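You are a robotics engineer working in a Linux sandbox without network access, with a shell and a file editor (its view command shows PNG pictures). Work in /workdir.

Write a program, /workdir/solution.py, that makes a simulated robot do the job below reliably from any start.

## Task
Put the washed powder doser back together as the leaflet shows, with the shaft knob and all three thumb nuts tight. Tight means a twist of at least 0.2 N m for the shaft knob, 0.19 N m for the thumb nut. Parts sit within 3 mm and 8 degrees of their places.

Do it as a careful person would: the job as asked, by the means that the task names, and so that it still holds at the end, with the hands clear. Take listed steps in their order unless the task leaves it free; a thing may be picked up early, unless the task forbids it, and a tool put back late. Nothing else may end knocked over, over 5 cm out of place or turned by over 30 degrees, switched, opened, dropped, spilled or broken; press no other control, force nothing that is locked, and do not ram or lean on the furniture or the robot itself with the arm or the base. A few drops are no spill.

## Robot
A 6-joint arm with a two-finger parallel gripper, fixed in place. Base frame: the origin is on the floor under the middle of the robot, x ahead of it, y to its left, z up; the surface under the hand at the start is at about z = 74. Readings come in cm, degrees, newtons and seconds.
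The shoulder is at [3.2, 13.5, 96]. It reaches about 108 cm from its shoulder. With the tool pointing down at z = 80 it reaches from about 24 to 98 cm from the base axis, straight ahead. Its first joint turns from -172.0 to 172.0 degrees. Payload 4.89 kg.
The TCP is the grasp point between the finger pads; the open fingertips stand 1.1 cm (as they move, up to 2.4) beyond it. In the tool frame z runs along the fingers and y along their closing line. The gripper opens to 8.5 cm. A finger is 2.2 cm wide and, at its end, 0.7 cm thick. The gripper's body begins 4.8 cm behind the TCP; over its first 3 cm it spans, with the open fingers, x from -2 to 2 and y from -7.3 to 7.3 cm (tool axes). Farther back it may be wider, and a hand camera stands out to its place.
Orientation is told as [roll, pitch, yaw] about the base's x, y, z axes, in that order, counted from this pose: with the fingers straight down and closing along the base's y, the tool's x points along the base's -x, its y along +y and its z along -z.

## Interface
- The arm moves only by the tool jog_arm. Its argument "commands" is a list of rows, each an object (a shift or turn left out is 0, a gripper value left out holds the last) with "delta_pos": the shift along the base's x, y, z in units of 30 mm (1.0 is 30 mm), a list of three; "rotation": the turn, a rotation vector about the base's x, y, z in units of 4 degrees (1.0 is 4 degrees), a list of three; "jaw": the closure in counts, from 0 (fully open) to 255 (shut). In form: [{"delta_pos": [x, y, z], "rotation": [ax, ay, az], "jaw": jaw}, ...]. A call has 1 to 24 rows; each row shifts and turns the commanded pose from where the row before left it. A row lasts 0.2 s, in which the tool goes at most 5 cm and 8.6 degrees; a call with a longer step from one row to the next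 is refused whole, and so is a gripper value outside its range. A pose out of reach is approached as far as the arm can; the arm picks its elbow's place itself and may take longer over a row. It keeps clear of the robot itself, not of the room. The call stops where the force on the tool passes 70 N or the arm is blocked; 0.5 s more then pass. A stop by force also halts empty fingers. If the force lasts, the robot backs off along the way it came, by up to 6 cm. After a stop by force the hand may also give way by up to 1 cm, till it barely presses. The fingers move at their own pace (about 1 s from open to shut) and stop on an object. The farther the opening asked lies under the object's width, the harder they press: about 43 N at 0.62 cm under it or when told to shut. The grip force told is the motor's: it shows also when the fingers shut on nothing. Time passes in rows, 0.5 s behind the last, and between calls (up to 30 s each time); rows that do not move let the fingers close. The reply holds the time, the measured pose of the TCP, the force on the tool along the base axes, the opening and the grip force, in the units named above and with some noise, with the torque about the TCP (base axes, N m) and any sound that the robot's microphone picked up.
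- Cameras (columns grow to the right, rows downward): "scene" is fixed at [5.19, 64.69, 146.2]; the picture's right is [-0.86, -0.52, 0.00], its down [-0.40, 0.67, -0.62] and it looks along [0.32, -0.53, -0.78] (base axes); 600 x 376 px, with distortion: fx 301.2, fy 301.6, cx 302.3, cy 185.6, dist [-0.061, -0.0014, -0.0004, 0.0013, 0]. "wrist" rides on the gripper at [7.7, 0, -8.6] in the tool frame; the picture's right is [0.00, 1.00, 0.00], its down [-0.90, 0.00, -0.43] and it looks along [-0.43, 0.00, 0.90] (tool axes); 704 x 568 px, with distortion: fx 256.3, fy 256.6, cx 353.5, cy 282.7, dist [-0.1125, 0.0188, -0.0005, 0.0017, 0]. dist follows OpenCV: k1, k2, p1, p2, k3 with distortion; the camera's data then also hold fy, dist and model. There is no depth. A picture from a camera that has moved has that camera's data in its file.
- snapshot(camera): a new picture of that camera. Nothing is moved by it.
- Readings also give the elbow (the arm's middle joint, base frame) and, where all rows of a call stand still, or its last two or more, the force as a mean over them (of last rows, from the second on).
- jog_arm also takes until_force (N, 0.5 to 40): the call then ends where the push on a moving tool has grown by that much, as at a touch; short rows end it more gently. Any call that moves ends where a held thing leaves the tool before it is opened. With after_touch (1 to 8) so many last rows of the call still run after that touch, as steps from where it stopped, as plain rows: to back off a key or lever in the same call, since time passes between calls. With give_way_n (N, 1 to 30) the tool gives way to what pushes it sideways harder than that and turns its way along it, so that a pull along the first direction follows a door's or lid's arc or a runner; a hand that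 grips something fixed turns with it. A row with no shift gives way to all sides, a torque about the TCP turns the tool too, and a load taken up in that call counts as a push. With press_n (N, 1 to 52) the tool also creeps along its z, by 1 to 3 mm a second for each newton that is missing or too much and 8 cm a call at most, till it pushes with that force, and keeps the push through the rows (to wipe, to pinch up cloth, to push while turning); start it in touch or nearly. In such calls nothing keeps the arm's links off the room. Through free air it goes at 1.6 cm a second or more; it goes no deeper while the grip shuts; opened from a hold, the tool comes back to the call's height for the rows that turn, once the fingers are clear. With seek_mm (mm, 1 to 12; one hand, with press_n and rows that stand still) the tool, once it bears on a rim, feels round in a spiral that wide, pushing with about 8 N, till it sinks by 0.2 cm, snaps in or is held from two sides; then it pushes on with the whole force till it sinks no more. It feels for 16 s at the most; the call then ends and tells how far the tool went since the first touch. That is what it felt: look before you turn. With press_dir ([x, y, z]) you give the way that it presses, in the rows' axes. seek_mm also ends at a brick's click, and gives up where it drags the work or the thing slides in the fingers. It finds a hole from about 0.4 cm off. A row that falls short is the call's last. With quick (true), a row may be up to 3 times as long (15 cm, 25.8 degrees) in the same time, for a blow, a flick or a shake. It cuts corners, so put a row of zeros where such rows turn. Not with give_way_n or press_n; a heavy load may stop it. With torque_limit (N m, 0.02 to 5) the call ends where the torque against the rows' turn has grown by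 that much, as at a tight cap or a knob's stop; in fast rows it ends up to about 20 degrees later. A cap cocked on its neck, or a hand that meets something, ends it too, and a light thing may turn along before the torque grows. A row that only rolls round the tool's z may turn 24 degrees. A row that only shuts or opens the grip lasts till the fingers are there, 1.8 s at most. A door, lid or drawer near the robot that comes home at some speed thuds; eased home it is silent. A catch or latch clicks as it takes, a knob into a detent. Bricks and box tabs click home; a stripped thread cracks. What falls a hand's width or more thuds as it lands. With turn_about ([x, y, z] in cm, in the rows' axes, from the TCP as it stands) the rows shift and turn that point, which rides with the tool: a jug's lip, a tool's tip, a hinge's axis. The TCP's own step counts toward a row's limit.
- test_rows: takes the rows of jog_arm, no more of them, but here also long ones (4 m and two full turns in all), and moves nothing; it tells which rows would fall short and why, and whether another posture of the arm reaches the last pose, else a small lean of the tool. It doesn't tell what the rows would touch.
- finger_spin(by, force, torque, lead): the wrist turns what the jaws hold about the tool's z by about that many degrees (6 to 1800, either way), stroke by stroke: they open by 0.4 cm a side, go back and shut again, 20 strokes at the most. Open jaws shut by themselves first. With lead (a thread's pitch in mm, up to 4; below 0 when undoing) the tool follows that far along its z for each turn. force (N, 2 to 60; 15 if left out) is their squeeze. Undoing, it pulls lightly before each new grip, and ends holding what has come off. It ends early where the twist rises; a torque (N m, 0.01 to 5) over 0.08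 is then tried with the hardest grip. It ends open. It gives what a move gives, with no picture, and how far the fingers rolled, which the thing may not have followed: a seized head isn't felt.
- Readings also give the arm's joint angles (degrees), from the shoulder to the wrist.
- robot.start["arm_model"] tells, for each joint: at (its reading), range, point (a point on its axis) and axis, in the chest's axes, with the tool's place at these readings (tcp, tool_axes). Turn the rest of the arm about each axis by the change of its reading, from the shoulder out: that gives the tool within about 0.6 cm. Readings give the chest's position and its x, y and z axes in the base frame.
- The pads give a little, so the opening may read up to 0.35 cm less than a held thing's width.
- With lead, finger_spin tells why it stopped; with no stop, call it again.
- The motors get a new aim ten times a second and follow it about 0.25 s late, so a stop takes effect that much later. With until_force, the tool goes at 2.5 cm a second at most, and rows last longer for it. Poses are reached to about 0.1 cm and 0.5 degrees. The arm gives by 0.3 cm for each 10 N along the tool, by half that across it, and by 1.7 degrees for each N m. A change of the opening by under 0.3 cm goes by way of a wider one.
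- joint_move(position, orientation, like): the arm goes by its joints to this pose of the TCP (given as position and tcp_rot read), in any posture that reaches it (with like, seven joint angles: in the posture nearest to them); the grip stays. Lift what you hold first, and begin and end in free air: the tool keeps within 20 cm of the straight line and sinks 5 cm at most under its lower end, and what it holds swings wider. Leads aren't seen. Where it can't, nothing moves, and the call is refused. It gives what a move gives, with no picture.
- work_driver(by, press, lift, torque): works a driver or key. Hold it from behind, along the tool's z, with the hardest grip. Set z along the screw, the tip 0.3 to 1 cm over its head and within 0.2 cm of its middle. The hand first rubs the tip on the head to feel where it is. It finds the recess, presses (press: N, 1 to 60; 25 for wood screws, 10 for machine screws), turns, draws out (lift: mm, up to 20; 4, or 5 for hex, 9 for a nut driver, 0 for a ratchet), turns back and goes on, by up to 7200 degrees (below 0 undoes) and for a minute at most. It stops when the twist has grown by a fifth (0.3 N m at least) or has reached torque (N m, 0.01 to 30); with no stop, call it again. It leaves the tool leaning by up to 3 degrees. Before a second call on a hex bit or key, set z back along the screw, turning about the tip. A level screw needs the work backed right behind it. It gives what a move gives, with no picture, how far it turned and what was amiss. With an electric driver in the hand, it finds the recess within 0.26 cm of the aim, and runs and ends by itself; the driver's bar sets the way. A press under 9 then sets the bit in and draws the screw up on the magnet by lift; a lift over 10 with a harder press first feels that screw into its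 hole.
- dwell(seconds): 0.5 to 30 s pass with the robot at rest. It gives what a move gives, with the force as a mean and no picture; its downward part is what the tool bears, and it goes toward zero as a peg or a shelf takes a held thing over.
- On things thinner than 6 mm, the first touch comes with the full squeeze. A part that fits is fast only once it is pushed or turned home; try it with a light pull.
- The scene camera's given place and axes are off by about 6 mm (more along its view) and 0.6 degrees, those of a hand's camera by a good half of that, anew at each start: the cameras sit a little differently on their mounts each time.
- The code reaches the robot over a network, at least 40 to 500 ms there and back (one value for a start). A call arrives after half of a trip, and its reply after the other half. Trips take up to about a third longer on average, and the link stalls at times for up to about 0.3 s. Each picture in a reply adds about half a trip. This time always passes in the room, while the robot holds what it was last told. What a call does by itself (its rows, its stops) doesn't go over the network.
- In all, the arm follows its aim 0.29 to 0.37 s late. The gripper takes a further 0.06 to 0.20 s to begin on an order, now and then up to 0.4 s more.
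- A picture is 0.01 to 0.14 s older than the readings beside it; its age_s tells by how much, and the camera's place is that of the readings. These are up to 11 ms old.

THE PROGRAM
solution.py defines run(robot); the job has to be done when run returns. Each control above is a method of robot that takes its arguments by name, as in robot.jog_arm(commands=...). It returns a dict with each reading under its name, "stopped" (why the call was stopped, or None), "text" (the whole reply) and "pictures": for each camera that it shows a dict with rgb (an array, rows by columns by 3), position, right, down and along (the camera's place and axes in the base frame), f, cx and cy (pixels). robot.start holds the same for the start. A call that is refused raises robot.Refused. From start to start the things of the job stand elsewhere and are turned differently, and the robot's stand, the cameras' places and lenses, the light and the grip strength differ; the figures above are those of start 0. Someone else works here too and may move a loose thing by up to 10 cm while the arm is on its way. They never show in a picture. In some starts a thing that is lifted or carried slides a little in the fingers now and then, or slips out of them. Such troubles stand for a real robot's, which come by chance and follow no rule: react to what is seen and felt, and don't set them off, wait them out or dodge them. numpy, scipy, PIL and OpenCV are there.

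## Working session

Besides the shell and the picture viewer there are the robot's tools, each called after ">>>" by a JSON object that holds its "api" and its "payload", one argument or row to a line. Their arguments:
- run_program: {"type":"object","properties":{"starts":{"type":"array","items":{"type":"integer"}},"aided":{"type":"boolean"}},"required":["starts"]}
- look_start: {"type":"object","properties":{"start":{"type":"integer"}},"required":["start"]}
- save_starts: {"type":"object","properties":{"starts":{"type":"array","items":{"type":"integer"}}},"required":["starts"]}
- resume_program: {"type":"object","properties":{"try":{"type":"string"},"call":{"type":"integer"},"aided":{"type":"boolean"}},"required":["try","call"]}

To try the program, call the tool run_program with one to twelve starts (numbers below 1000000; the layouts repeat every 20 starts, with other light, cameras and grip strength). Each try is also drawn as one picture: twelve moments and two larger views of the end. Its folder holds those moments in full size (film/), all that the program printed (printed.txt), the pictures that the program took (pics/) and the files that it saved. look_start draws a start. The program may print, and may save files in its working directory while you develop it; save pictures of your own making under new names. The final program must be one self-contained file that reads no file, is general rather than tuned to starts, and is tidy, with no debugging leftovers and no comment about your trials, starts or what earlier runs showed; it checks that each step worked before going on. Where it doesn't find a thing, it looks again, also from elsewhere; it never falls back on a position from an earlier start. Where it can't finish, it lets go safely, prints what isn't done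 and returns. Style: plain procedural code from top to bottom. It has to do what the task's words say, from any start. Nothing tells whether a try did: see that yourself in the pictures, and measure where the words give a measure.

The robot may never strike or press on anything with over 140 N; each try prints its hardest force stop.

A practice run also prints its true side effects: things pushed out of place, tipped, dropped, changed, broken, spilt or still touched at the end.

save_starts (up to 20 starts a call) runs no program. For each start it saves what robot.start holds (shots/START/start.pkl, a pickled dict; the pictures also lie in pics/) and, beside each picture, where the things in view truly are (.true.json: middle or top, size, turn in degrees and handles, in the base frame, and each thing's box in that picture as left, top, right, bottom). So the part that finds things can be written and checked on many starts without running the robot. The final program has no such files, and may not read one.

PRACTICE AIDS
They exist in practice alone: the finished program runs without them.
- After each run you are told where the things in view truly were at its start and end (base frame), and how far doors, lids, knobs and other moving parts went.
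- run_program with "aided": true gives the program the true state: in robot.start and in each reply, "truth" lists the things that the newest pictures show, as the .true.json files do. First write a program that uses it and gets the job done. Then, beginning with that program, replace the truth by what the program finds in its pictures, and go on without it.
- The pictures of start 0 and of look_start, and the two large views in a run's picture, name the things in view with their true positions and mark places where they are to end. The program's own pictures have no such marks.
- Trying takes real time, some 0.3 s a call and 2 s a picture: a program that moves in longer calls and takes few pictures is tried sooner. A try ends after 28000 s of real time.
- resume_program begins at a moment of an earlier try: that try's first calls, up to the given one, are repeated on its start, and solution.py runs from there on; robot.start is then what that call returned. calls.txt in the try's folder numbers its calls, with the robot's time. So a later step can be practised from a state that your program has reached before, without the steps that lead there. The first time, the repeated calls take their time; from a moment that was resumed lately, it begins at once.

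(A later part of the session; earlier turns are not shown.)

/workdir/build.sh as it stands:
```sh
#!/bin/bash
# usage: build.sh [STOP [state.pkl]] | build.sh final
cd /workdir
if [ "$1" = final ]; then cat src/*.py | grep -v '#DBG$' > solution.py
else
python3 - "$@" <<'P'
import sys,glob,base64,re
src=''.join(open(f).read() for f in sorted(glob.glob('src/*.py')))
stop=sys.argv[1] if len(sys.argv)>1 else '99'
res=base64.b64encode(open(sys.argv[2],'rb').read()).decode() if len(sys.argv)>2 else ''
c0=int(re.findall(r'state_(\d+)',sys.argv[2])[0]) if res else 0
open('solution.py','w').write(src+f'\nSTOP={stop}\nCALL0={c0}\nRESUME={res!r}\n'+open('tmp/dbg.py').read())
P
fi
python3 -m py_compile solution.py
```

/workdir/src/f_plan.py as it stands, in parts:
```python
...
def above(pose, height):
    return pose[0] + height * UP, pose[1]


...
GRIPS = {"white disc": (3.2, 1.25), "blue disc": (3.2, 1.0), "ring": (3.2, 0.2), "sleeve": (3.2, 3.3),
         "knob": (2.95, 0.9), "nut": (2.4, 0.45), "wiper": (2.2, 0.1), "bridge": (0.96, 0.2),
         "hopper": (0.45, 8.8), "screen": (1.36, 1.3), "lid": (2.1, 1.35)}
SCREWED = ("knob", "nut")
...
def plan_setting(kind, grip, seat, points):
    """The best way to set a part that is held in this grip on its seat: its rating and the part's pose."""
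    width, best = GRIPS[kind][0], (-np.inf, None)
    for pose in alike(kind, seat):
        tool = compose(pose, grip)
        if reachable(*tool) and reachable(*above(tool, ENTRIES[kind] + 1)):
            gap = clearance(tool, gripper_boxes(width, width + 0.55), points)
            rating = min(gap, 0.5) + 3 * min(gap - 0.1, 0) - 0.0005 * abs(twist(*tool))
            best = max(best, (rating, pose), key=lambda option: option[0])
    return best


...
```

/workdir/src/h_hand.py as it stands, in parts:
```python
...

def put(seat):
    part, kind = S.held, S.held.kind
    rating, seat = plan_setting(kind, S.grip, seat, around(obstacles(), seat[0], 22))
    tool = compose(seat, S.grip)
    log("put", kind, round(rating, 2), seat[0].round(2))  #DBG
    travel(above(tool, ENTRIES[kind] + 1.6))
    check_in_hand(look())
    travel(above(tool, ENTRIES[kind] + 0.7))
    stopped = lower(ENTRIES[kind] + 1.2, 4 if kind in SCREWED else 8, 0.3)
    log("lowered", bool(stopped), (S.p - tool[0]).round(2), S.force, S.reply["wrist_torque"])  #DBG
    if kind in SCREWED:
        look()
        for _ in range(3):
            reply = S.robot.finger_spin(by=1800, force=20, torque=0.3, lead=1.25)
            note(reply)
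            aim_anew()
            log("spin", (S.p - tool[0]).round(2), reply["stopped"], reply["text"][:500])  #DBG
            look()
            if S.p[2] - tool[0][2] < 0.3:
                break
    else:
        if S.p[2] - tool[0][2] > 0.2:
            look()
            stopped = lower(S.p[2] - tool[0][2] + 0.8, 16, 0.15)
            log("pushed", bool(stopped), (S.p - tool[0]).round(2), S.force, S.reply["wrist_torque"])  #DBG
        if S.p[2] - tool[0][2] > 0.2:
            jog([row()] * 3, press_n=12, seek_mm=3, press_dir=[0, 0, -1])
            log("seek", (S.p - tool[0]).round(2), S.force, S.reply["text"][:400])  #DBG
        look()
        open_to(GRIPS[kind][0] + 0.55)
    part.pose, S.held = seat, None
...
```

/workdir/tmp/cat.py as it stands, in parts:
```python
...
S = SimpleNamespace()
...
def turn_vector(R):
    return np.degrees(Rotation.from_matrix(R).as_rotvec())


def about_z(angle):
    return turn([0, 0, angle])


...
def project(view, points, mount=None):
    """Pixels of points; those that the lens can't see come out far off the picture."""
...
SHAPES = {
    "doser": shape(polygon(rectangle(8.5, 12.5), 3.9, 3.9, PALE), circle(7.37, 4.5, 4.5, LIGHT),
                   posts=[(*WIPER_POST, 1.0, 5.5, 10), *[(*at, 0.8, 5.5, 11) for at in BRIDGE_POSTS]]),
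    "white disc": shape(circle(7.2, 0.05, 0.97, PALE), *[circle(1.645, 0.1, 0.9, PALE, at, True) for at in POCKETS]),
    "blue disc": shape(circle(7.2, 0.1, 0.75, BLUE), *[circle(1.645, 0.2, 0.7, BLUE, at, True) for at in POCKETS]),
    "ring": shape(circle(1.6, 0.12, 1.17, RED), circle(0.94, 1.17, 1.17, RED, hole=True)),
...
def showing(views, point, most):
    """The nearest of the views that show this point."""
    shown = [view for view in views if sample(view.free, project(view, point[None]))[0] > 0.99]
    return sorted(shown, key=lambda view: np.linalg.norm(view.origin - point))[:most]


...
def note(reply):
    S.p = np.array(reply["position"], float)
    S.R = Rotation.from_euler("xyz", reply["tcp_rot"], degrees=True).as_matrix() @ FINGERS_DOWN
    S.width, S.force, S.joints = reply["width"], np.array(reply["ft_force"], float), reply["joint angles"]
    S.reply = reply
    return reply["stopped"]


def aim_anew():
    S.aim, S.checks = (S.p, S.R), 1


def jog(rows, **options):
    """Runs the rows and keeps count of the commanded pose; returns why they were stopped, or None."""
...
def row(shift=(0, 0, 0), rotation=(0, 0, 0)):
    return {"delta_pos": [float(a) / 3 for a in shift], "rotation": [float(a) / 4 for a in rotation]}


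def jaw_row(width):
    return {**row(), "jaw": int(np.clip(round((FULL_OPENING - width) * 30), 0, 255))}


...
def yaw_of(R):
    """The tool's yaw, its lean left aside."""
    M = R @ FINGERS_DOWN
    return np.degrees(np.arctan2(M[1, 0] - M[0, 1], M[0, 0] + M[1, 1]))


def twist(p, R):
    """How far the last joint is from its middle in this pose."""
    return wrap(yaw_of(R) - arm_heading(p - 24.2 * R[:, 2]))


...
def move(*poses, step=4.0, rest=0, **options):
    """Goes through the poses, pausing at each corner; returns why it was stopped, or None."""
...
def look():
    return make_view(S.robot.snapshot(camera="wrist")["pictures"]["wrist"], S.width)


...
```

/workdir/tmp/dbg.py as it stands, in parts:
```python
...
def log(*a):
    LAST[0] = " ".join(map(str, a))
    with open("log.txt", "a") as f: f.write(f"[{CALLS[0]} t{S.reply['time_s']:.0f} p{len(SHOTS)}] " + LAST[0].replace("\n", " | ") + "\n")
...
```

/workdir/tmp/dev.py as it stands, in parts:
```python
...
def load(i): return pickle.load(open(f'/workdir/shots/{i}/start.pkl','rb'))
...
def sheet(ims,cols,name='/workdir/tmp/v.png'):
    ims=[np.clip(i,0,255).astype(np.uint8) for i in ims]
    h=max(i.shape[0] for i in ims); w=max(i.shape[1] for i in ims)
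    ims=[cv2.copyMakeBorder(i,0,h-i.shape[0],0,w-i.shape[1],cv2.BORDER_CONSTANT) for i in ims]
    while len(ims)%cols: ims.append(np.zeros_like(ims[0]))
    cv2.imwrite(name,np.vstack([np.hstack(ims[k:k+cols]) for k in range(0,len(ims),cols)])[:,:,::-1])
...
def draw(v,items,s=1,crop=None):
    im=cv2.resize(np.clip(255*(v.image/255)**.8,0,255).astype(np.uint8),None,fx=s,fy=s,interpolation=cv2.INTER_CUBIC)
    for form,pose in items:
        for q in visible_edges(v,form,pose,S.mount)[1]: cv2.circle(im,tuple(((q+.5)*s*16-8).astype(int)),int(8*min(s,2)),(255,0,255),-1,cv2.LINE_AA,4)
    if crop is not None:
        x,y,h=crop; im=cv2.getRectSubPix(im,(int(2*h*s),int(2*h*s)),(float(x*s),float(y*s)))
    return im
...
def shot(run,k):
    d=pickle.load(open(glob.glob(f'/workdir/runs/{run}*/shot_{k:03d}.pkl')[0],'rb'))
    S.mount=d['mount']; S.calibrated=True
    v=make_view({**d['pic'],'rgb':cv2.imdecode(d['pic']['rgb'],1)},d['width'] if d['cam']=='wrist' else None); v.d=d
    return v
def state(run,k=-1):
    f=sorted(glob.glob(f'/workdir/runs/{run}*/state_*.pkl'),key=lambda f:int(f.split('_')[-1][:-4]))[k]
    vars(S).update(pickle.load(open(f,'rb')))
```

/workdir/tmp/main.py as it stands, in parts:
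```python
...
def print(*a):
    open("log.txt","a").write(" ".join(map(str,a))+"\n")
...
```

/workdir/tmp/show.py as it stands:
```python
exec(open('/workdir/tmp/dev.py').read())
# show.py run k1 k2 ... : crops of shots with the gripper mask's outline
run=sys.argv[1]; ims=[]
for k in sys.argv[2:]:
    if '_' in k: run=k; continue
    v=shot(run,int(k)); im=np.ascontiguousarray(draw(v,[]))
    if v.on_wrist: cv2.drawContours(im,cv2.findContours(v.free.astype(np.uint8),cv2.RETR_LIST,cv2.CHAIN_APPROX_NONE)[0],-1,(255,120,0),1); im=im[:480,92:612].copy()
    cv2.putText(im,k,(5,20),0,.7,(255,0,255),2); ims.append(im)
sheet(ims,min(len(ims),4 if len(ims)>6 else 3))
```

View /workdir/runs/010_start0/film.png

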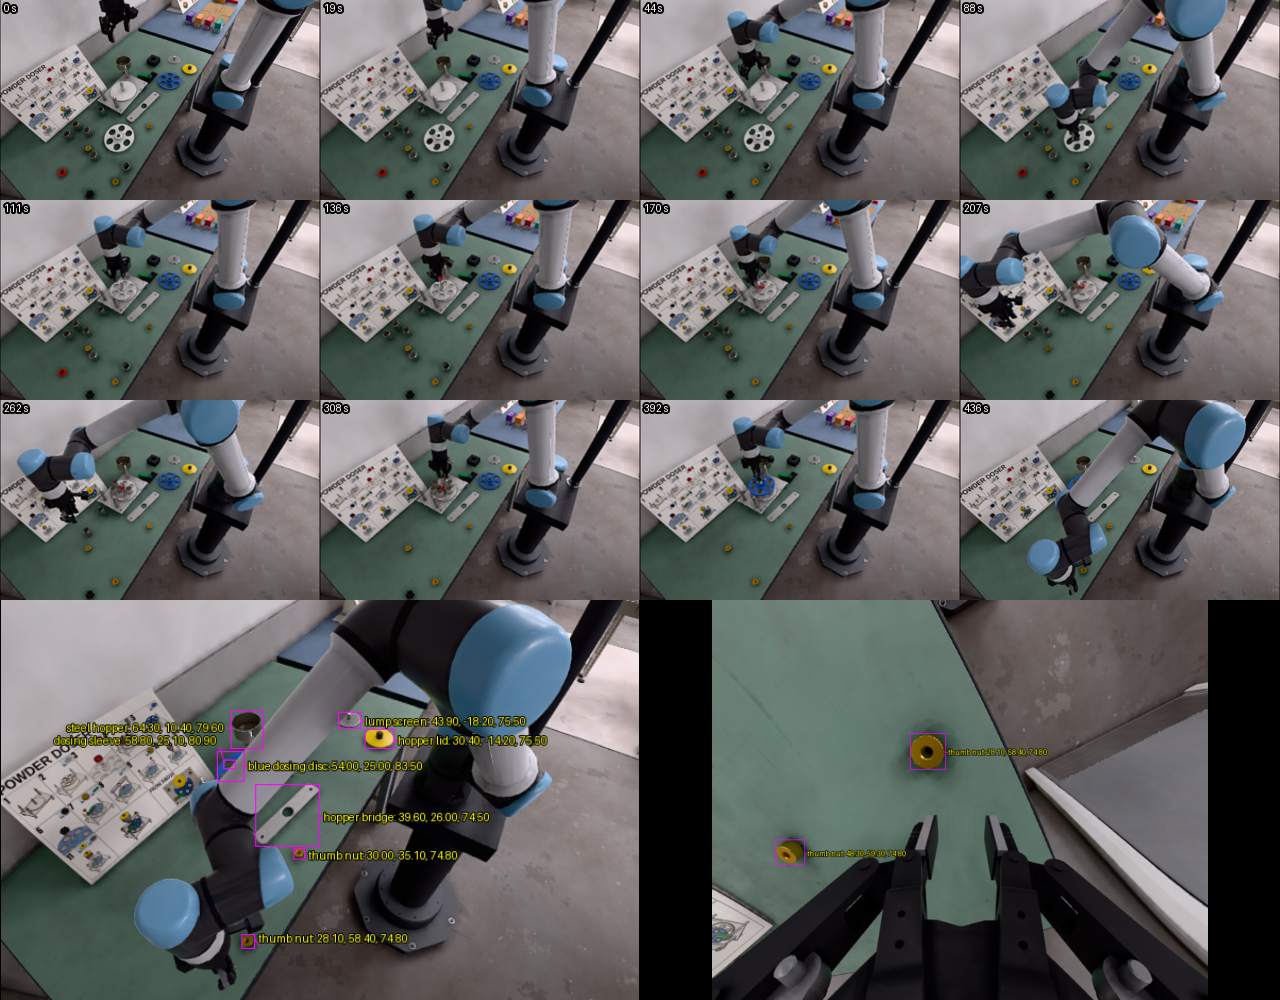

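```bash
cd /workdir && grep -E "^(21[0-9]|22[0-4]) " runs/010_start0/trace.txt | cut -c1-700 | sed 's/| joint angles.*chest axes[^|]*//' ; for s in 7 13; do echo; grep -A14 -e "take knob" runs/010_start$s/log.txt | cut -c1-150 | grep -v steady;  grep finger_spin runs/010_start$s/trace.txt | sed 's/| joint angles.*chest axes[^|]*//'; done; OMP_NUM_THREADS=1 python3 tmp/show.py 010_start0 72 73 74 75 77 78
```

```text
210 jog_arm 4 {'until_force': 6} time_s: 356.2 | position: [33.65, 72.92, 77.29] | tcp_rot: [0.0, 0.2, 44.6] | ft_force: [-0.1, 0.0, 0.6] | wrist_torque: [0.03, 0.0, 0.0] | width: 3.81 | finger_force: 0.1 
211 jog_arm 1 {} time_s: 357.8 | position: [33.66, 72.92, 77.32] | tcp_rot: [0.0, 0.2, 44.6] | ft_force: [0.2, 0.2, 0.1] | mean force: [0.04, -0.04, 0.1] | wrist_torque: [-0.02, 0.0, -0.01] | width: 3.29 | finger_force: 43.2 
212 jog_arm 2 {} time_s: 358.9 | position: [33.66, 72.92, 77.32] | tcp_rot: [0.0, 0.2, 44.6] | ft_force: [0.4, 0.8, 1.2] | mean force: [-0.04, -0.02, 0.16] | wrist_torque: [-0.02, 0.02, 0.02] | width: 3.29 | finger_force: 42.4 
213 snapshot 0 {'camera': 'wrist'} taken
214 jog_arm 5 {} time_s: 360.9 | position: [33.61, 72.91, 80.73] | tcp_rot: [0.0, 0.2, 44.6] | ft_force: [0.4, -0.4, -0.2] | mean force: [-0.09, -0.15, -0.16] | wrist_torque: [0.01, -0.02, 0.01] | width: 3.29 | finger_force: 42.5 
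215 jog_arm 23 {} time_s: 366.3 | position: [54.0, 25.0, 90.76] | tcp_rot: [0.2, 0.2, 14.1] | ft_force: [-0.5, -0.1, -0.5] | mean force: [0.16, 0.23, -0.56] | wrist_torque: [-0.03, -0.01, 0.01] | width: 3.29 | finger_force: 43.5 
216 snapshot 0 {'camera': 'wrist'} taken
217 jog_arm 3 {} time_s: 367.8 | position: [54.08, 25.07, 89.93] | tcp_rot: [0.2, 0.2, 14.1] | ft_force: [0.6, 0.2, -0.6] | mean force: [0.15, 0.12, -0.25] | wrist_torque: [-0.05, -0.01, 0.0] | width: 3.29 | finger_force: 43.0 
218 jog_arm 8 {'until_force': 4} time_s: 369.5 | position: [54.09, 25.01, 88.72] | tcp_rot: [-0.1, 0.3, 14.1] | ft_force: [0.1, -3.3, -5.7] | wrist_torque: [-0.07, -0.01, 0.03] | width: 3.23 | finger_force: 43.3 | stopped in row 5: the force on the tool changed by as much as was asked; the commanded pose now lies on the row's line, as far along as the tool got
219 snapshot 0 {'camera': 'wrist'} taken
220 finger_spin 0 {'by': 1800, 'force': 20, 'torque': 0.3, 'lead': 1.25} time_s: 391.9 | position: [54.45, 25.1, 88.72] | tcp_rot: [0.0, 0.5, 44.3] | ft_force: [0.6, 0.2, -0.2] | mean force: [0.09, -0.02, 0.24] | wrist_torque: [-0.03, 0.01, 0.02] | width: 0.0 | finger_force: 34.6 | fingers rolled: 150.0 | strokes: 2 | stopped: the grip shut on nothing
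221 snapshot 0 {'camera': 'wrist'} taken
222 finger_spin 0 {'by': 1800, 'force': 20, 'torque': 0.3, 'lead': 1.25} time_s: 394.3 | position: [54.45, 25.1, 88.72] | tcp_rot: [0.0, 0.5, 44.3] | ft_force: [0.6, 0.3, -0.7] | mean force: [0.02, 0.17, 0.04] | wrist_torque: [0.0, 0.01, 0.01] | width: 0.0 | finger_force: 34.8 | fingers rolled: 0.0 | strokes: 0 | stopped: the jaws are shut, and hold nothing
223 snapshot 0 {'camera': 'wrist'} taken
224 finger_spin 0 {'by': 1800, 'force': 20, 'torque': 0.3, 'lead': 1.25} time_s: 396.8 | position: [54.45, 25.1, 88.72] | tcp_rot: [0.0, 0.5, 44.3] | ft_force: [-0.1, 0.0, -0.3] | mean force: [0.02, -0.22, -0.04] | wrist_torque: [0.0, 0.02, 0.04] | width: 0.0 | finger_force: 34.2 | fingers rolled: 0.0 | strokes: 0 | stopped: the jaws are shut, and hold nothing

[206 t436 p69] take knob [83.8  2.5 74. ] rating 1.25 grip [ 0.   -0.    3.26] -60 0
[208 t441 p70] remeasure knob [ 0.04 -0.04  0.  ] [0.  0.  0.3] 0.98 48
[210 t444 p71] remeasure knob [0. 0. 0.] [0.  0.  0.4] 0.9 96
[212 t448 p71] down False [-0.03  0.05  0.03] [ 0.5 -0.4  0.2]
[214 t451 p71] shut 3.41 43.1 [-0.03  0.05  0.05] [-0.5 -1.3 -0.1]
[215 t451 p72] remeasure knob [-0.02 -0.01  0.  ] [0. 0. 0.] 0.82 34
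[215 t451 p72] grip [-0.    0.04  0.01] [ 0.   0.1 -0.2]
[216 t454 p72] lifted 3.41 [-0.4 -0.2 -0.6] [0.01, 0.03, -0.02]
[216 t454 p72] put knob 0.5 [ 52.27 -31.17  84.6 ]
[218 t459 p73] in hand [ 0.043  0.001 -0.068] [ 0.   -0.31 -2.11] 0.62 32 w 3.37
222 finger_spin 0 {'by': 1800, 'force': 20, 'torque': 0.3, 'lead': 1.25} time_s: 532.6 | position: [52.33, -31.11, 88.27] | tcp_rot: [0.1, 0.7, 164.3] | ft_force: [-0.4, -0.1, -0.5] | mean force: [0.09, -0.02, -0.15] | wrist_torque: [0.04, -0.02, 0.0] | width: 5.05 | finger_force: 0.1 | fingers rolled: 1050.0 | strokes: 7
224 finger_spin 0 {'by': 1800, 'force': 20, 'torque': 0.3, 'lead': 1.25} time_s: 599.6 | position: [52.23, -31.14, 87.99] | tcp_rot: [-0.9, 0.0, 165.1] | ft_force: [0.8, 0.0, 0.4] | mean force: [-0.17, 0.09, -0.04] | wrist_torque: [0.02, 0.0, 0.01] | width: 5.05 | finger_force: 0.2 | fingers rolled: 900.0 | strokes: 6

[202 t387 p68] take knob [89.6 -5.6 74. ] rating 1.23 grip [ 0.   -0.    3.26] -60 0
[204 t391 p69] remeasure knob [0.02 0.01 0.  ] [ 0.  0. -0.] 0.83 48
[206 t394 p70] remeasure knob [-0.02 -0.01  0.  ] [0.  0.  0.9] 0.82 96
[208 t397 p70] down False [ 0.06 -0.   -0.01] [ 0.  -1.   0.9]
[210 t400 p70] shut 3.32 38.3 [ 0.06 -0.   -0.01] [0.3 0.1 0.4]
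[211 t400 p71] remeasure knob [ 0.01 -0.06  0.  ] [0.  0.  1.1] 0.91 32
[211 t400 p71] grip [ 0.03 -0.04 -0.03] [ 0.  -0.2 -1.3]
[212 t402 p71] lifted 3.32 [-0.5 -0.3 -1. ] [0.01, -0.04, -0.01]
[212 t402 p71] put knob 0.5 [ 59.4  -24.07  84.6 ]
[214 t407 p72] in hand [ 0.035  0.005 -0.07 ] [-0.   -0.31  0.02] 0.87 31 w 3.32
218 finger_spin 0 {'by': 1800, 'force': 20, 'torque': 0.3, 'lead': 1.25} time_s: 479.5 | position: [59.42, -24.04, 88.38] | tcp_rot: [0.6, -0.5, 169.1] | ft_force: [-0.2, -0.1, 0.5] | mean force: [0.1, 0.0, -0.15] | wrist_torque: [0.0, 0.01, -0.01] | width: 4.84 | finger_force: 0.1 | fingers rolled: 1060.0 | strokes: 7
220 finger_spin 0 {'by': 1800, 'force': 20, 'torque': 0.3, 'lead': 1.25} time_s: 548.6 | position: [59.44, -24.04, 88.28] | tcp_rot: [0.5, -0.4, 169.3] | ft_force: [0.0, -0.1, 0.4] | mean force: [-0.09, -0.02, 0.12] | wrist_torque: [0.02, 0.01, -0.01] | width: 4.84 | finger_force: 0.1 | fingers rolled: 900.0 | strokes: 6
222 finger_spin 0 {'by': 1800, 'force': 20, 'torque': 0.3, 'lead': 1.25} time_s: 586.1 | position: [59.47, -24.02, 88.24] | tcp_rot: [-0.8, -0.1, -1.8] | ft_force: [0.2, -0.8, 0.1] | mean force: [0.08, -0.09, 0.03] | wrist_torque: [0.02, 0.0, 0.01] | width: 4.86 | finger_force: 0.0 | fingers rolled: 225.0 | strokes: 4 | stopped: the twist at the wrist rose to the torque asked for
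```

View /workdir/tmp/v.png

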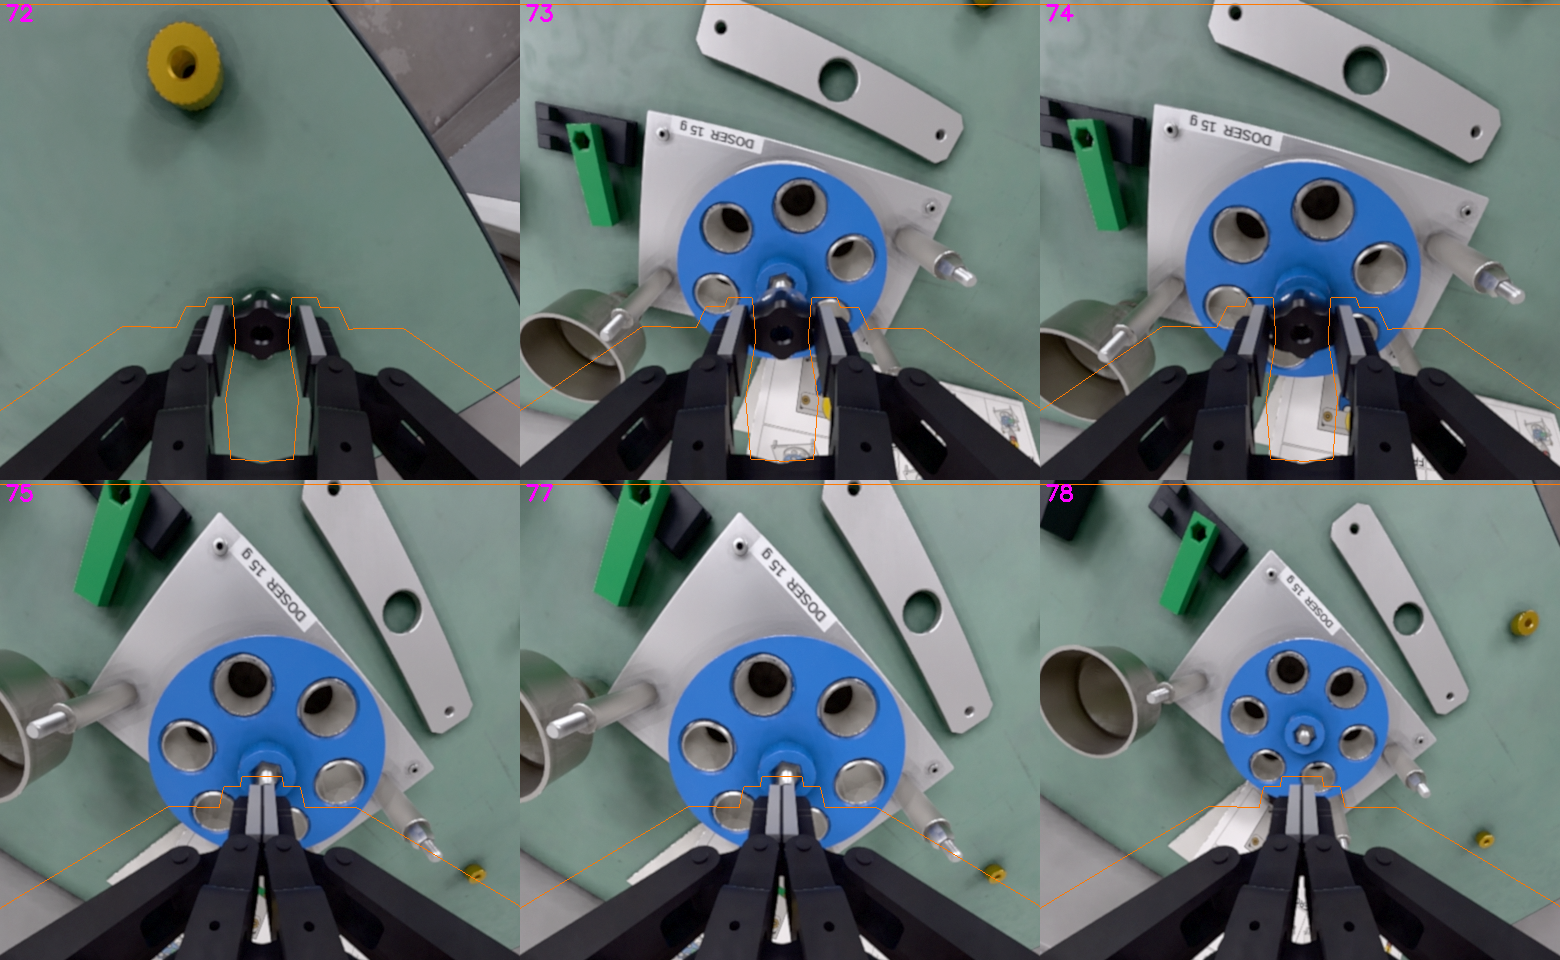

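```bash
cd /workdir && for s in 7 13; do echo; grep -v -e steady -e remeasure runs/010_start$s/log.txt | cut -c1-130 | grep -e lowered -e pushed -e seek -e spin -e "put " | awk '{$2="";$3="";print}'; grep -A24 "put knob" runs/010_start$s/log.txt | grep -v -e steady -e spin| cut -c1-130; done; grep -e "in hand" -e lifted -e "put " runs/010_start4/log.txt | tail -5; tail -3 runs/010_start4/trace.txt | sed 's/| joint angles.*chest axes[^|]*//'; ls runs/010_start0/film; OMP_NUM_THREADS=1 python3 tmp/show.py 010_start13 73 74 76 77 010_start0 82 84
```

```text
[40   put white disc 0.49 [ 52.27 -31.17 78.6 ]
[45   lowered True [0.04 0.01 0.01] [ 0. 0.1 -0.1] [-0.15, 0.04, 0.06]
[60   put ring 0.11 [ 52.27 -31.17 81.2 ]
[64   lowered True [ 0.09 -0.02 2.77] [ 0.2 2.6 -1.7] [0.05, -0.04, 0.0]
[66   pushed True [ 0.05 -0.02 0.01] [-0.3 1.1 0.7] [0.02, -0.03, -0.04]
[81   put sleeve 0.5 [ 55.64 -34.58 78.6 ]
[85   lowered True [-0.01 0.02 -0. ] [ 0.7 0.2 -0.4] [-0.01, -0.06, -0.01]
[100   put sleeve 0.46 [ 56.91 -29.96 78.6 ]
[105   lowered True [0.08 0.14 0. ] [ 0.1 -0.3 -0.2] [-0.01, -0.01, 0.02]
[120   put sleeve 0.49 [ 53.54 -26.54 78.6 ]
[124   lowered True [0.01 0. 0.03] [ 0.5 0.2 -0.2] [0.01, 0.01, -0.03]
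[139   put sleeve 0.48 [ 48.89 -27.75 78.6 ]
[143   lowered True [-0. 0.01 0.03] [ 0.2 -0.8 0.6] [-0.04, -0.02, -0.01]
[158   put sleeve 0.47 [ 47.63 -32.4 78.6 ]
[162   lowered True [0. 0.03 0. ] [-0.7 0.2 0.5] [-0.01, -0.03, 0.01]
[178   put sleeve 0.48 [ 51.02 -35.8 78.6 ]
[183   lowered True [-0.01 0.06 0.01] [1.5 1. 0.2] [0.04, -0.07, -0.02]
[198   put blue disc 0.41 [ 52.27 -31.17 82.4 ]
[202   lowered True [ 0.04 0.03 -0. ] [ 1.3 -0.6 0.9] [0.02, 0.02, 0.01]
[216   put knob 0.5 [ 52.27 -31.17 84.6 ]
[220   lowered True [0.03 0.07 0.76] [0.4 1. 0.3] [0.0, 0.02, 0.0]
[222   spin [0.08 0.02 0.39] None time_s: 532.6 | position: [52.33, -31.11, 88.27] | tcp_rot: [0.1, 0.7, 164.3] | ft_force
[224   spin [-0.02 -0.01 0.11] None time_s: 599.6 | position: [52.23, -31.14, 87.99] | tcp_rot: [-0.9, 0.0, 165.1] | ft_f
[216 t454 p72] put knob 0.5 [ 52.27 -31.17  84.6 ]
[218 t459 p73] in hand [ 0.043  0.001 -0.068] [ 0.   -0.31 -2.11] 0.62 32 w 3.37
[220 t464 p73] lowered True [0.03 0.07 0.76] [0.4 1.  0.3] [0.0, 0.02, 0.0]
[227 t603 p77] seated [-0.24 -0.09  0.1 ] [ 0.   0.  -0.4] 0.32 48
[227 t603 p77] CHECKPOINT 10
[227 t603 p77] take wiper [ 45.3 -49.8  76.1] rating -92.02 grip [ 3.85 -0.    2.7 ] 180 36
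[232 t616 p78] remeasure wiper [0. 0. 0.] [0. 0. 0.] 0.0 0
[232 t616 p78] EXC Traceback (most recent call last): |   File "solution.py", line 1184, in run |     try: _run(Spy(robot)) |     

[40   put white disc 0.49 [ 59.4 -24.07 78.6 ]
[45   lowered True [ 0.02 0. -0.01] [-1.1 0.5 3.4] [0.26, -0.01, 0.04]
[60   put ring 0.14 [ 59.4 -24.07 81.2 ]
[64   lowered True [-0.05 0. 0.01] [-0.6 0.6 0.8] [-0.01, 0.0, -0.02]
[79   put sleeve 0.5 [ 62.8 -27.46 78.6 ]
[83   lowered True [ 0.02 0.01 -0. ] [ 0.1 -0.2 0.6] [0.01, -0.01, -0.01]
[98   put sleeve 0.46 [ 64.04 -22.83 78.6 ]
[102   lowered True [ 0.06 -0.03 0.03] [0.7 0.1 0.6] [0.0, -0.01, -0.02]
[117   put sleeve 0.48 [ 60.64 -19.43 78.6 ]
[121   lowered True [ 0.01 -0.04 0.01] [-0.9 -0.1 0.2] [0.02, 0.0, 0.03]
[136   put sleeve 0.5 [ 56.01 -20.67 78.6 ]
[140   lowered True [-0.07 -0.07 0.01] [-0.8 0.2 0.6] [0.01, -0.05, 0.03]
[155   put sleeve 0.46 [ 54.77 -25.33 78.6 ]
[159   lowered True [0.01 0.02 0.01] [-0.2 0.3 -0.2] [0.01, -0.01, -0.05]
[174   put sleeve 0.36 [ 58.16 -28.71 78.6 ]
[179   lowered True [ 0.01 -0.03 0.03] [ 0.6 -0.2 0.5] [0.0, -0.01, 0.01]
[194   put blue disc 0.43 [ 59.4 -24.07 82.4 ]
[198   lowered True [0.01 0. 0. ] [ 1.4 -0.2 0.6] [-0.04, 0.02, 0.03]
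[212   put knob 0.5 [ 59.4 -24.07 84.6 ]
[216   lowered True [0.01 0.02 0.78] [0.1 0.4 0.9] [0.02, 0.01, 0.01]
[218   spin [-0.03 0.05 0.54] None time_s: 479.5 | position: [59.42, -24.04, 88.38] | tcp_rot: [0.6, -0.5, 169.1] | ft_f
[220   spin [-0.01 0.05 0.44] None time_s: 548.6 | position: [59.44, -24.04, 88.28] | tcp_rot: [0.5, -0.4, 169.3] | ft_f
[222   spin [0.02 0.07 0.4 ] the twist at the wrist rose to the torque asked for time_s: 586.1 | position: [59.47, -24.02,
[236   put wiper 0.46 [ 61.49 -16.33 84.3 ]
[241   lowered True [-0.07 -0.04 1.76] [-4.3 -0.8 0. ] [0.01, 0.09, 0.06]
[243   pushed True [-0.23 -0.05 1.46] [-5.8 -0.8 1.4] [0.04, 0.12, 0.11]
[244   seek [-0.5 -0.16 0.41] [-0.8 -0.7 1.1] time_s: 629.6 | position: [61.5, -15.98, 86.84] | tcp_rot: [-3.0, -3.2, 4
[212 t402 p71] put knob 0.5 [ 59.4  -24.07  84.6 ]
[214 t407 p72] in hand [ 0.035  0.005 -0.07 ] [-0.   -0.31  0.02] 0.87 31 w 3.32
[216 t411 p72] lowered True [0.01 0.02 0.78] [0.1 0.4 0.9] [0.02, 0.01, 0.01]
[225 t589 p77] seated [ 0.16 -0.05  0.12] [ 0.    0.   -0.25] 0.34 48
[225 t589 p77] CHECKPOINT 10
[225 t589 p77] take wiper [ 43.1 -32.7  75.7] rating 1.17 grip [0.   0.   2.51] 180 0
[228 t597 p78] remeasure wiper [-0.16 -0.05 -0.23] [-5.2  2.9  0.1] 0.89 110
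[230 t599 p79] remeasure wiper [ 0.11 -0.15 -0.06] [-7.8 -4.9  1.8] 0.67 208
[232 t605 p79] down False [ 0.05 -0.01  0.15] [-1.   0.6  4.9]
[234 t608 p79] shut 2.27 39.3 [ 0.05 -0.01  0.18] [-1.6  1.3  6.9]
[235 t608 p80] remeasure wiper [0.63 0.41 0.42] [-1.9 -0.1  0.9] 0.79 45
[235 t608 p80] grip [-0.72 -0.   -0.38] [ 1.9 -1.1 -0.7]
[236 t610 p80] lifted 2.27 [ 0.2  0.1 -1.3] [0.02, 0.01, 0.05]
[236 t610 p80] put wiper 0.46 [ 61.49 -16.33  84.3 ]
[239 t619 p81] in hand [-0.328 -0.001  0.22 ] [-0.    4.04  0.26] 0.84 68 w 2.23
[121 t221 p43] put sleeve 0.48 [51.66 19.16 78.6 ]
[123 t226 p44] in hand [ 0.013 -0.013 -0.131] [ 0.   -0.82 -0.  ] 0.72 39 w 3.14
[140 t248 p49] lifted 3.12 [-0.6  0.2 -0.8] [-0.02, 0.01, 0.01]
[140 t248 p49] put sleeve 0.49 [49.24 14.99 78.6 ]
[141 t250 p49] EXC Traceback (most recent call last): |   File "solution.py", line 1184, in run |     try: _run(Spy(robot)) |          ~~~~^^^^^^^^^^^^ |   File "solution.py", line 1146, in run |     put(seat) |     ~~~^^^^^^ |   File "solution.py", line 1061, in put |     travel(above(tool, ENTRIES[kind] + 1.6)) |     ~~~~~~^^^^^^^^^^^^^^^^^^^^^^^^^^^^^^^^^^ |   File "solution.py", line 964, in travel |     raise Hitch(f"the arm was stopped: {stopped}") | <run_path>.Hitch: the arm was stopped: stopped in row 8: the held thing left the tool; the commanded pose is now the measured one | 
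139 snapshot 0 {'camera': 'wrist'} taken
140 jog_arm 5 {} time_s: 247.6 | position: [62.89, 46.89, 83.18] | tcp_rot: [0.0, 0.0, 30.0] | ft_force: [-0.6, 0.2, -0.8] | mean force: [0.03, -0.1, -0.46] | wrist_torque: [-0.02, 0.01, 0.01] | width: 3.12 | finger_force: 31.7 
141 jog_arm 18 {} time_s: 249.8 | position: [59.65, 38.88, 94.24] | tcp_rot: [0.1, -0.3, 26.1] | ft_force: [0.4, -0.8, 0.9] | wrist_torque: [0.14, -0.04, 0.0] | width: 0.01 | finger_force: 19.7 | heard: thud | stopped in row 8: the held thing left the tool; the commanded pose is now the measured one
00_0s.png
01_19s.png
02_44s.png
03_88s.png
04_111s.png
05_136s.png
06_170s.png
07_207s.png
08_262s.png
09_308s.png
10_392s.png
11_436s.png
```

View /workdir/tmp/v.png

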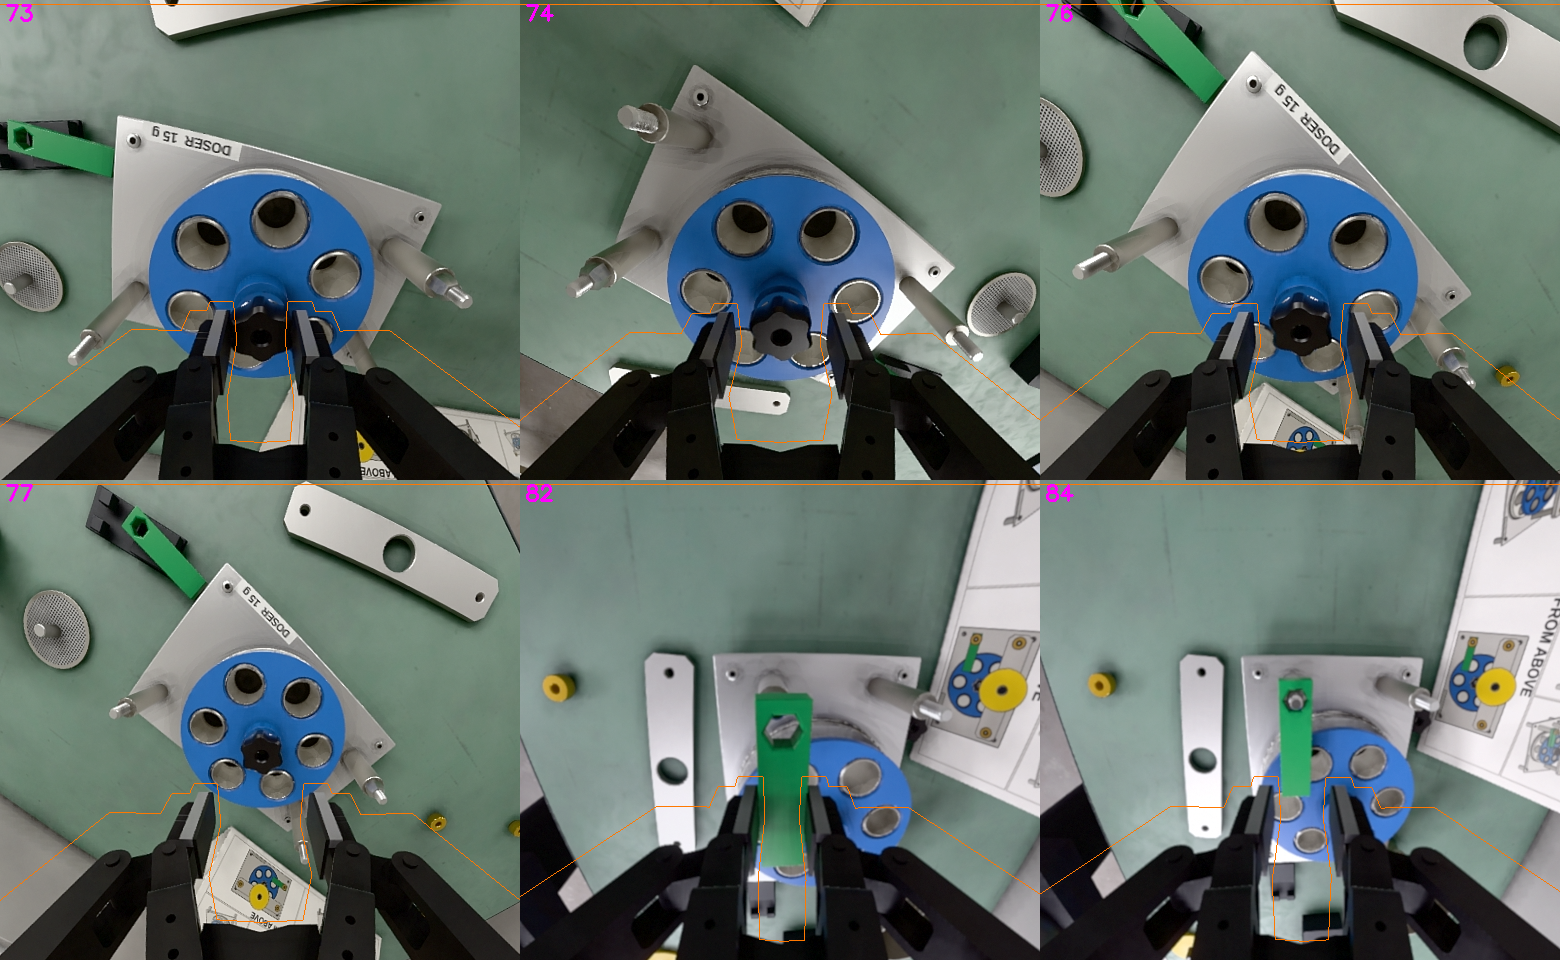

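```bash
cd /workdir && cat > tmp/t14.py <<'P'
exec(open('/workdir/tmp/dev.py').read())
print(load(0)['arm_model']['range'])
ims=[]
for run in ('010_start4','010_start7','010_start13'):
    state(run,0); w=[p for p in S.loose if p.kind=='wiper'][0]
    print(run,w.pose[0],w.pose[1][2],w.support)
    vs=showing([shot(run,k) for k in range(1,15)],w.pose[0],4)
    for v in vs:
        q=project(v,w.pose[0][None])[0]; ims.append(draw(v,[(SHAPES['wiper'],w.pose)],3,(q[0],q[1],55)))
sheet(ims,4)
P
OMP_NUM_THREADS=1 python3 tmp/t14.py; ls runs/010_start0/state*; for i in $(seq 0 19); do python3 - $i <<'P'
import sys,json
i=sys.argv[1]; out={}
for c in ['scene','wrist']:
    for t in json.load(open(f'/workdir/shots/{i}/pics/000_{c}.true.json'))['things']:
        if t['name'] in('powder wiper','steel hopper'): out[t['name']]=(t['centre'][2],t.get('size'))
print(i,out)
P
done
```

```text
[[-170.0, 170.0], [-95.0, 112.0], [0.0, 0.0], [2.0, 164.0], [-66.0, 273.0], [-170.0, 170.0], [-175.0, 175.0]]
010_start4 [ 31.524 -19.304  76.163] [ 0.228  0.022 -0.973] 0.8687770366668701
010_start7 [ 45.327 -49.775  76.119] [ 0.208 -0.013 -0.978] 0.8009855151176453
010_start13 [ 43.116 -32.747  75.678] [-0.047  0.125  0.991] 0.6377857327461243
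runs/010_start0/state_106.pkl
runs/010_start0/state_125.pkl
runs/010_start0/state_144.pkl
runs/010_start0/state_163.pkl
runs/010_start0/state_183.pkl
runs/010_start0/state_204.pkl
runs/010_start0/state_227.pkl
runs/010_start0/state_246.pkl
runs/010_start0/state_29.pkl
runs/010_start0/state_49.pkl
runs/010_start0/state_68.pkl
runs/010_start0/state_87.pkl
0 {'powder wiper': (75.6, [8.7, 2.2, 2.4]), 'steel hopper': (79.6, [9.2, 9.2, 11.3])}
1 {'powder wiper': (75.1, [8.7, 2.2, 2.4]), 'steel hopper': (80.2, [9.2, 9.2, 11.3])}
2 {'powder wiper': (75.1, [8.7, 2.2, 2.4]), 'steel hopper': (79.6, [9.2, 9.2, 11.3])}
3 {'powder wiper': (75.7, [8.7, 2.2, 2.4]), 'steel hopper': (79.6, [9.2, 9.2, 11.3])}
4 {'powder wiper': (75.1, [8.7, 2.2, 2.4]), 'steel hopper': (79.6, [9.2, 9.2, 11.3])}
5 {'powder wiper': (75.1, [8.7, 2.2, 2.4]), 'steel hopper': (79.6, [9.2, 9.2, 11.3])}
6 {'powder wiper': (75.1, [8.7, 2.2, 2.4]), 'steel hopper': (79.6, [9.2, 9.2, 11.3])}
7 {'powder wiper': (75.1, [8.7, 2.2, 2.4]), 'steel hopper': (79.6, [9.2, 9.2, 11.3])}
8 {'powder wiper': (75.4, [8.7, 2.2, 2.4]), 'steel hopper': (79.6, [9.2, 9.2, 11.3])}
9 {'powder wiper': (75.7, [8.7, 2.2, 2.4]), 'steel hopper': (79.6, [9.2, 9.2, 11.3])}
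10 {'powder wiper': (75.1, [8.7, 2.2, 2.4]), 'steel hopper': (79.6, [9.2, 9.2, 11.3])}
11 {'powder wiper': (75.6, [8.7, 2.2, 2.4]), 'steel hopper': (79.6, [9.2, 9.2, 11.3])}
12 {'powder wiper': (75.1, [8.7, 2.2, 2.4]), 'steel hopper': (80.2, [9.2, 9.2, 11.3])}
13 {'powder wiper': (75.7, [8.7, 2.2, 2.4]), 'steel hopper': (80.2, [9.2, 9.2, 11.3])}
14 {'powder wiper': (75.1, [8.7, 2.2, 2.4]), 'steel hopper': (80.2, [9.2, 9.2, 11.3])}
15 {'powder wiper': (75.7, [8.7, 2.2, 2.4]), 'steel hopper': (79.6, [9.2, 9.2, 11.3])}
16 {'powder wiper': (75.1, [8.7, 2.2, 2.4]), 'steel hopper': (79.6, [9.2, 9.2, 11.3])}
17 {'powder wiper': (75.1, [8.7, 2.2, 2.4]), 'steel hopper': (80.2, [9.2, 9.2, 11.3])}
18 {'powder wiper': (75.6, [8.7, 2.2, 2.4]), 'steel hopper': (80.2, [9.2, 9.2, 11.3])}
19 {'powder wiper': (75.1, [8.7, 2.2, 2.4]), 'steel hopper': (79.6, [9.2, 9.2, 11.3])}
```

View /workdir/tmp/v.png

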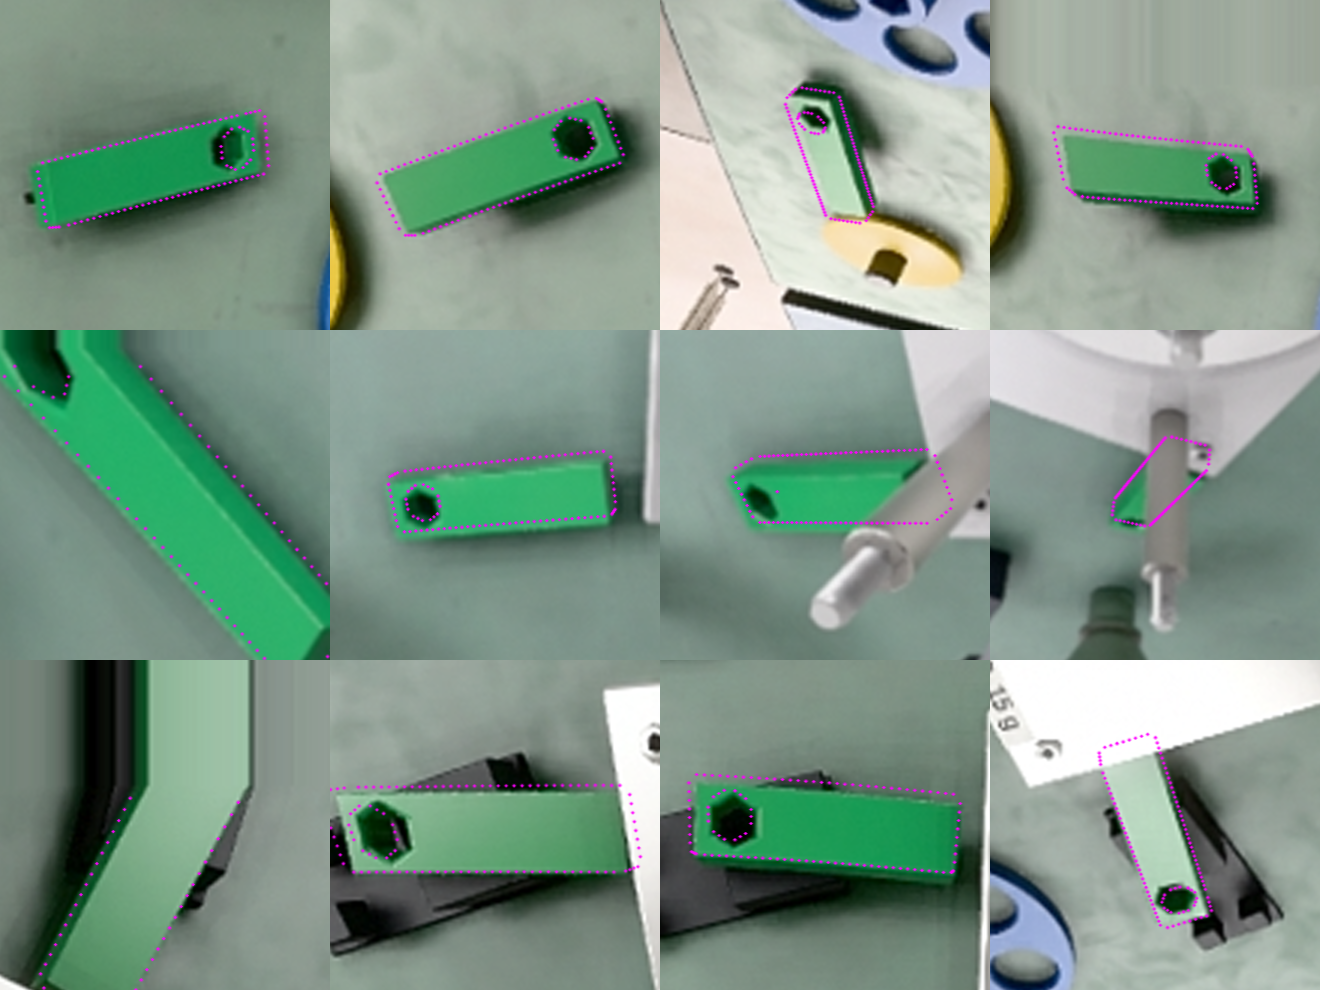

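```bash
cd /workdir && python3 - <<'P'
def sub(f,a,b,cnt=1):
    s=open(f).read(); assert a in s,(f,a); open(f,'w').write(s.replace(a,b,cnt))
sub('src/f_plan.py','"knob": (2.95, 0.9)','"knob": (3.4, 0.9)')
sub('src/f_plan.py','''            rating = min(gap, 0.5) + 3 * min(gap - 0.1, 0) - 0.0005 * abs(twist(*tool))
''','''            rating = min(gap, 0.5) + 3 * min(gap - 0.1, 0) - 0.0005 * abs(twist(*tool) - 160 * (kind in SCREWED))
''')
s=open('src/h_hand.py').read()
a=s.index('        look()\n        for _ in range(3):'); b=s.index('    else:\n        if S.p[2] - tool[0][2] > 0.2:')
s=s[:a]+'        screw(kind, tool)\n'+s[b:]
s=s.replace('def put(seat):','''def roll(angle, pace=22, **options):
    """Turns the tool about its own axis, clockwise from above."""
    count = int(np.ceil(abs(angle) / pace))
    return jog([row(rotation=S.aim[1][:, 2] * angle / count)] * count + [row()] * 2, **options)


def screw(kind, tool):
    def tell(what, stopped=None):  #DBG
        log(what, str(stopped)[:70], (S.p - tool[0]).round(2), turn_vector(S.R @ about_z(yaw_of(tool[1]) - yaw_of(S.R)).T.T @ tool[1].T).round(1)[:2], round(twist(S.p, S.R)), S.reply.get("mean force", S.force), S.reply["wrist_torque"], S.width, S.reply.get("heard", ""))  #DBG
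    jog([row()] * 3)
    tell("rest")  #DBG
    look()
    aim = S.aim
    tell("pull", jog([row((0, 0, 0.1))] * 3, until_force=4))  #DBG
    move(above(aim, -0.1), rest=3)
    tell("back")  #DBG
    for _ in range(3):
        tell("roll", roll(100, 12))  #DBG
        move(above(S.aim, -0.035), rest=2)
    look()
    aim = S.aim
    tell("pull", jog([row((0, 0, 0.1))] * 5, until_force=4))  #DBG
    move(above(aim, 0.1), rest=3)
    tell("back")  #DBG
    for _ in range(12):
        jog([jaw_row(GRIPS[kind][0] + 1.2)])
        roll(twist(*S.aim) - 160)
        move(above(S.aim, -0.05), rest=2)
        tell("open")  #DBG
        jog([jaw_row(0)])
        jog([row()] * 2)
        tell("shut")  #DBG
        stopped = roll(315, 15, torque_limit=0.15)
        tell("roll", stopped)  #DBG
        if stopped or S.width < 1:
            break
        move(above(S.aim, -0.05))
    look()
    reply = S.robot.finger_spin(by=720, force=20, torque=0.3, lead=1.25)
    note(reply)
    aim_anew()
    tell("spin", reply["text"][-150:])  #DBG
    log(reply["text"][-150:], list(reply))  #DBG
    look()


def put(seat):''')
open('src/h_hand.py','w').write(s)
P
./build.sh 10 runs/010_start0/state_204.pkl
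```

```text
(no output)
```

>>> {"api": "resume_program", "payload": {
  "try": "010_start0",
  "call": 204
}}

```text
start 0: the program ran to its end; ended at 504 s after 74 calls; force stops 0; side effects: none; picture: runs/011_start0/film.png
truly, at the start (base frame, cm): white dosing disc middle [39.6, 47.3, 75.3], turned -94.0 degrees; blue dosing disc middle [36.7, 1.8, 75.1], turned 87.0 degrees; dosing sleeve middle [27.4, 56.7, 76.3], turned 74.0 degrees; dosing sleeve middle [42.5, 60.5, 76.3], turned 53.0 degrees; dosing sleeve middle [61.1, 54.0, 76.3], turned -167.0 degrees; dosing sleeve middle [53.8, 53.5, 76.3], turned -54.0 degrees; dosing sleeve middle [56.3, 41.1, 76.3], turned 133.0 degrees; dosing sleeve middle [60.7, 59.9, 76.3], turned -114.0 degrees; spacer ring middle [50.6, 73.3, 74.6], turned 169.0 degrees; powder wiper middle [51.7, 7.1, 75.6], turned 11.0 degrees; hopper bridge middle [39.6, 26.0, 74.5], turned -98.0 degrees; steel hopper middle [64.3, 10.4, 79.6], turned -153.0 degrees; lump screen middle [43.9, -18.2, 75.5], turned -1.0 degrees; hopper lid middle [30.4, -14.2, 75.5], turned 2.0 degrees; shaft knob middle [33.6, 72.8, 75.1], turned 75.0 degrees; thumb nut middle [48.3, 59.3, 74.8], turned 4.0 degrees
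truly, at the end (base frame, cm): white dosing disc middle [54.0, 25.0, 79.9], turned -150.0 degrees; blue dosing disc middle [37.0, 2.6, 75.1], turned 87.0 degrees; dosing sleeve middle [27.4, 56.7, 76.3], turned 74.0 degrees; dosing sleeve middle [42.5, 60.5, 76.3], turned 53.0 degrees; dosing sleeve middle [61.1, 54.0, 76.3], turned -167.0 degrees; dosing sleeve middle [53.8, 53.5, 76.3], turned -54.0 degrees; dosing sleeve middle [56.3, 41.1, 76.3], turned 133.0 degrees; dosing sleeve middle [60.7, 59.9, 76.3], turned -114.0 degrees; spacer ring middle [50.6, 73.3, 74.6], turned 169.0 degrees; powder wiper middle [51.7, 7.1, 75.6], turned 11.0 degrees; hopper bridge middle [39.6, 26.0, 74.5], turned -98.0 degrees; steel hopper middle [64.3, 10.4, 79.6], turned -153.0 degrees; lump screen middle [43.9, -18.2, 75.5], turned -1.0 degrees; hopper lid middle [30.4, -14.2, 75.5], turned 2.0 degrees; shaft knob middle [54.0, 25.0, 85.7], turned -164.0 degrees; thumb nut middle [48.3, 59.3, 74.8], turned 4.0 degrees
```

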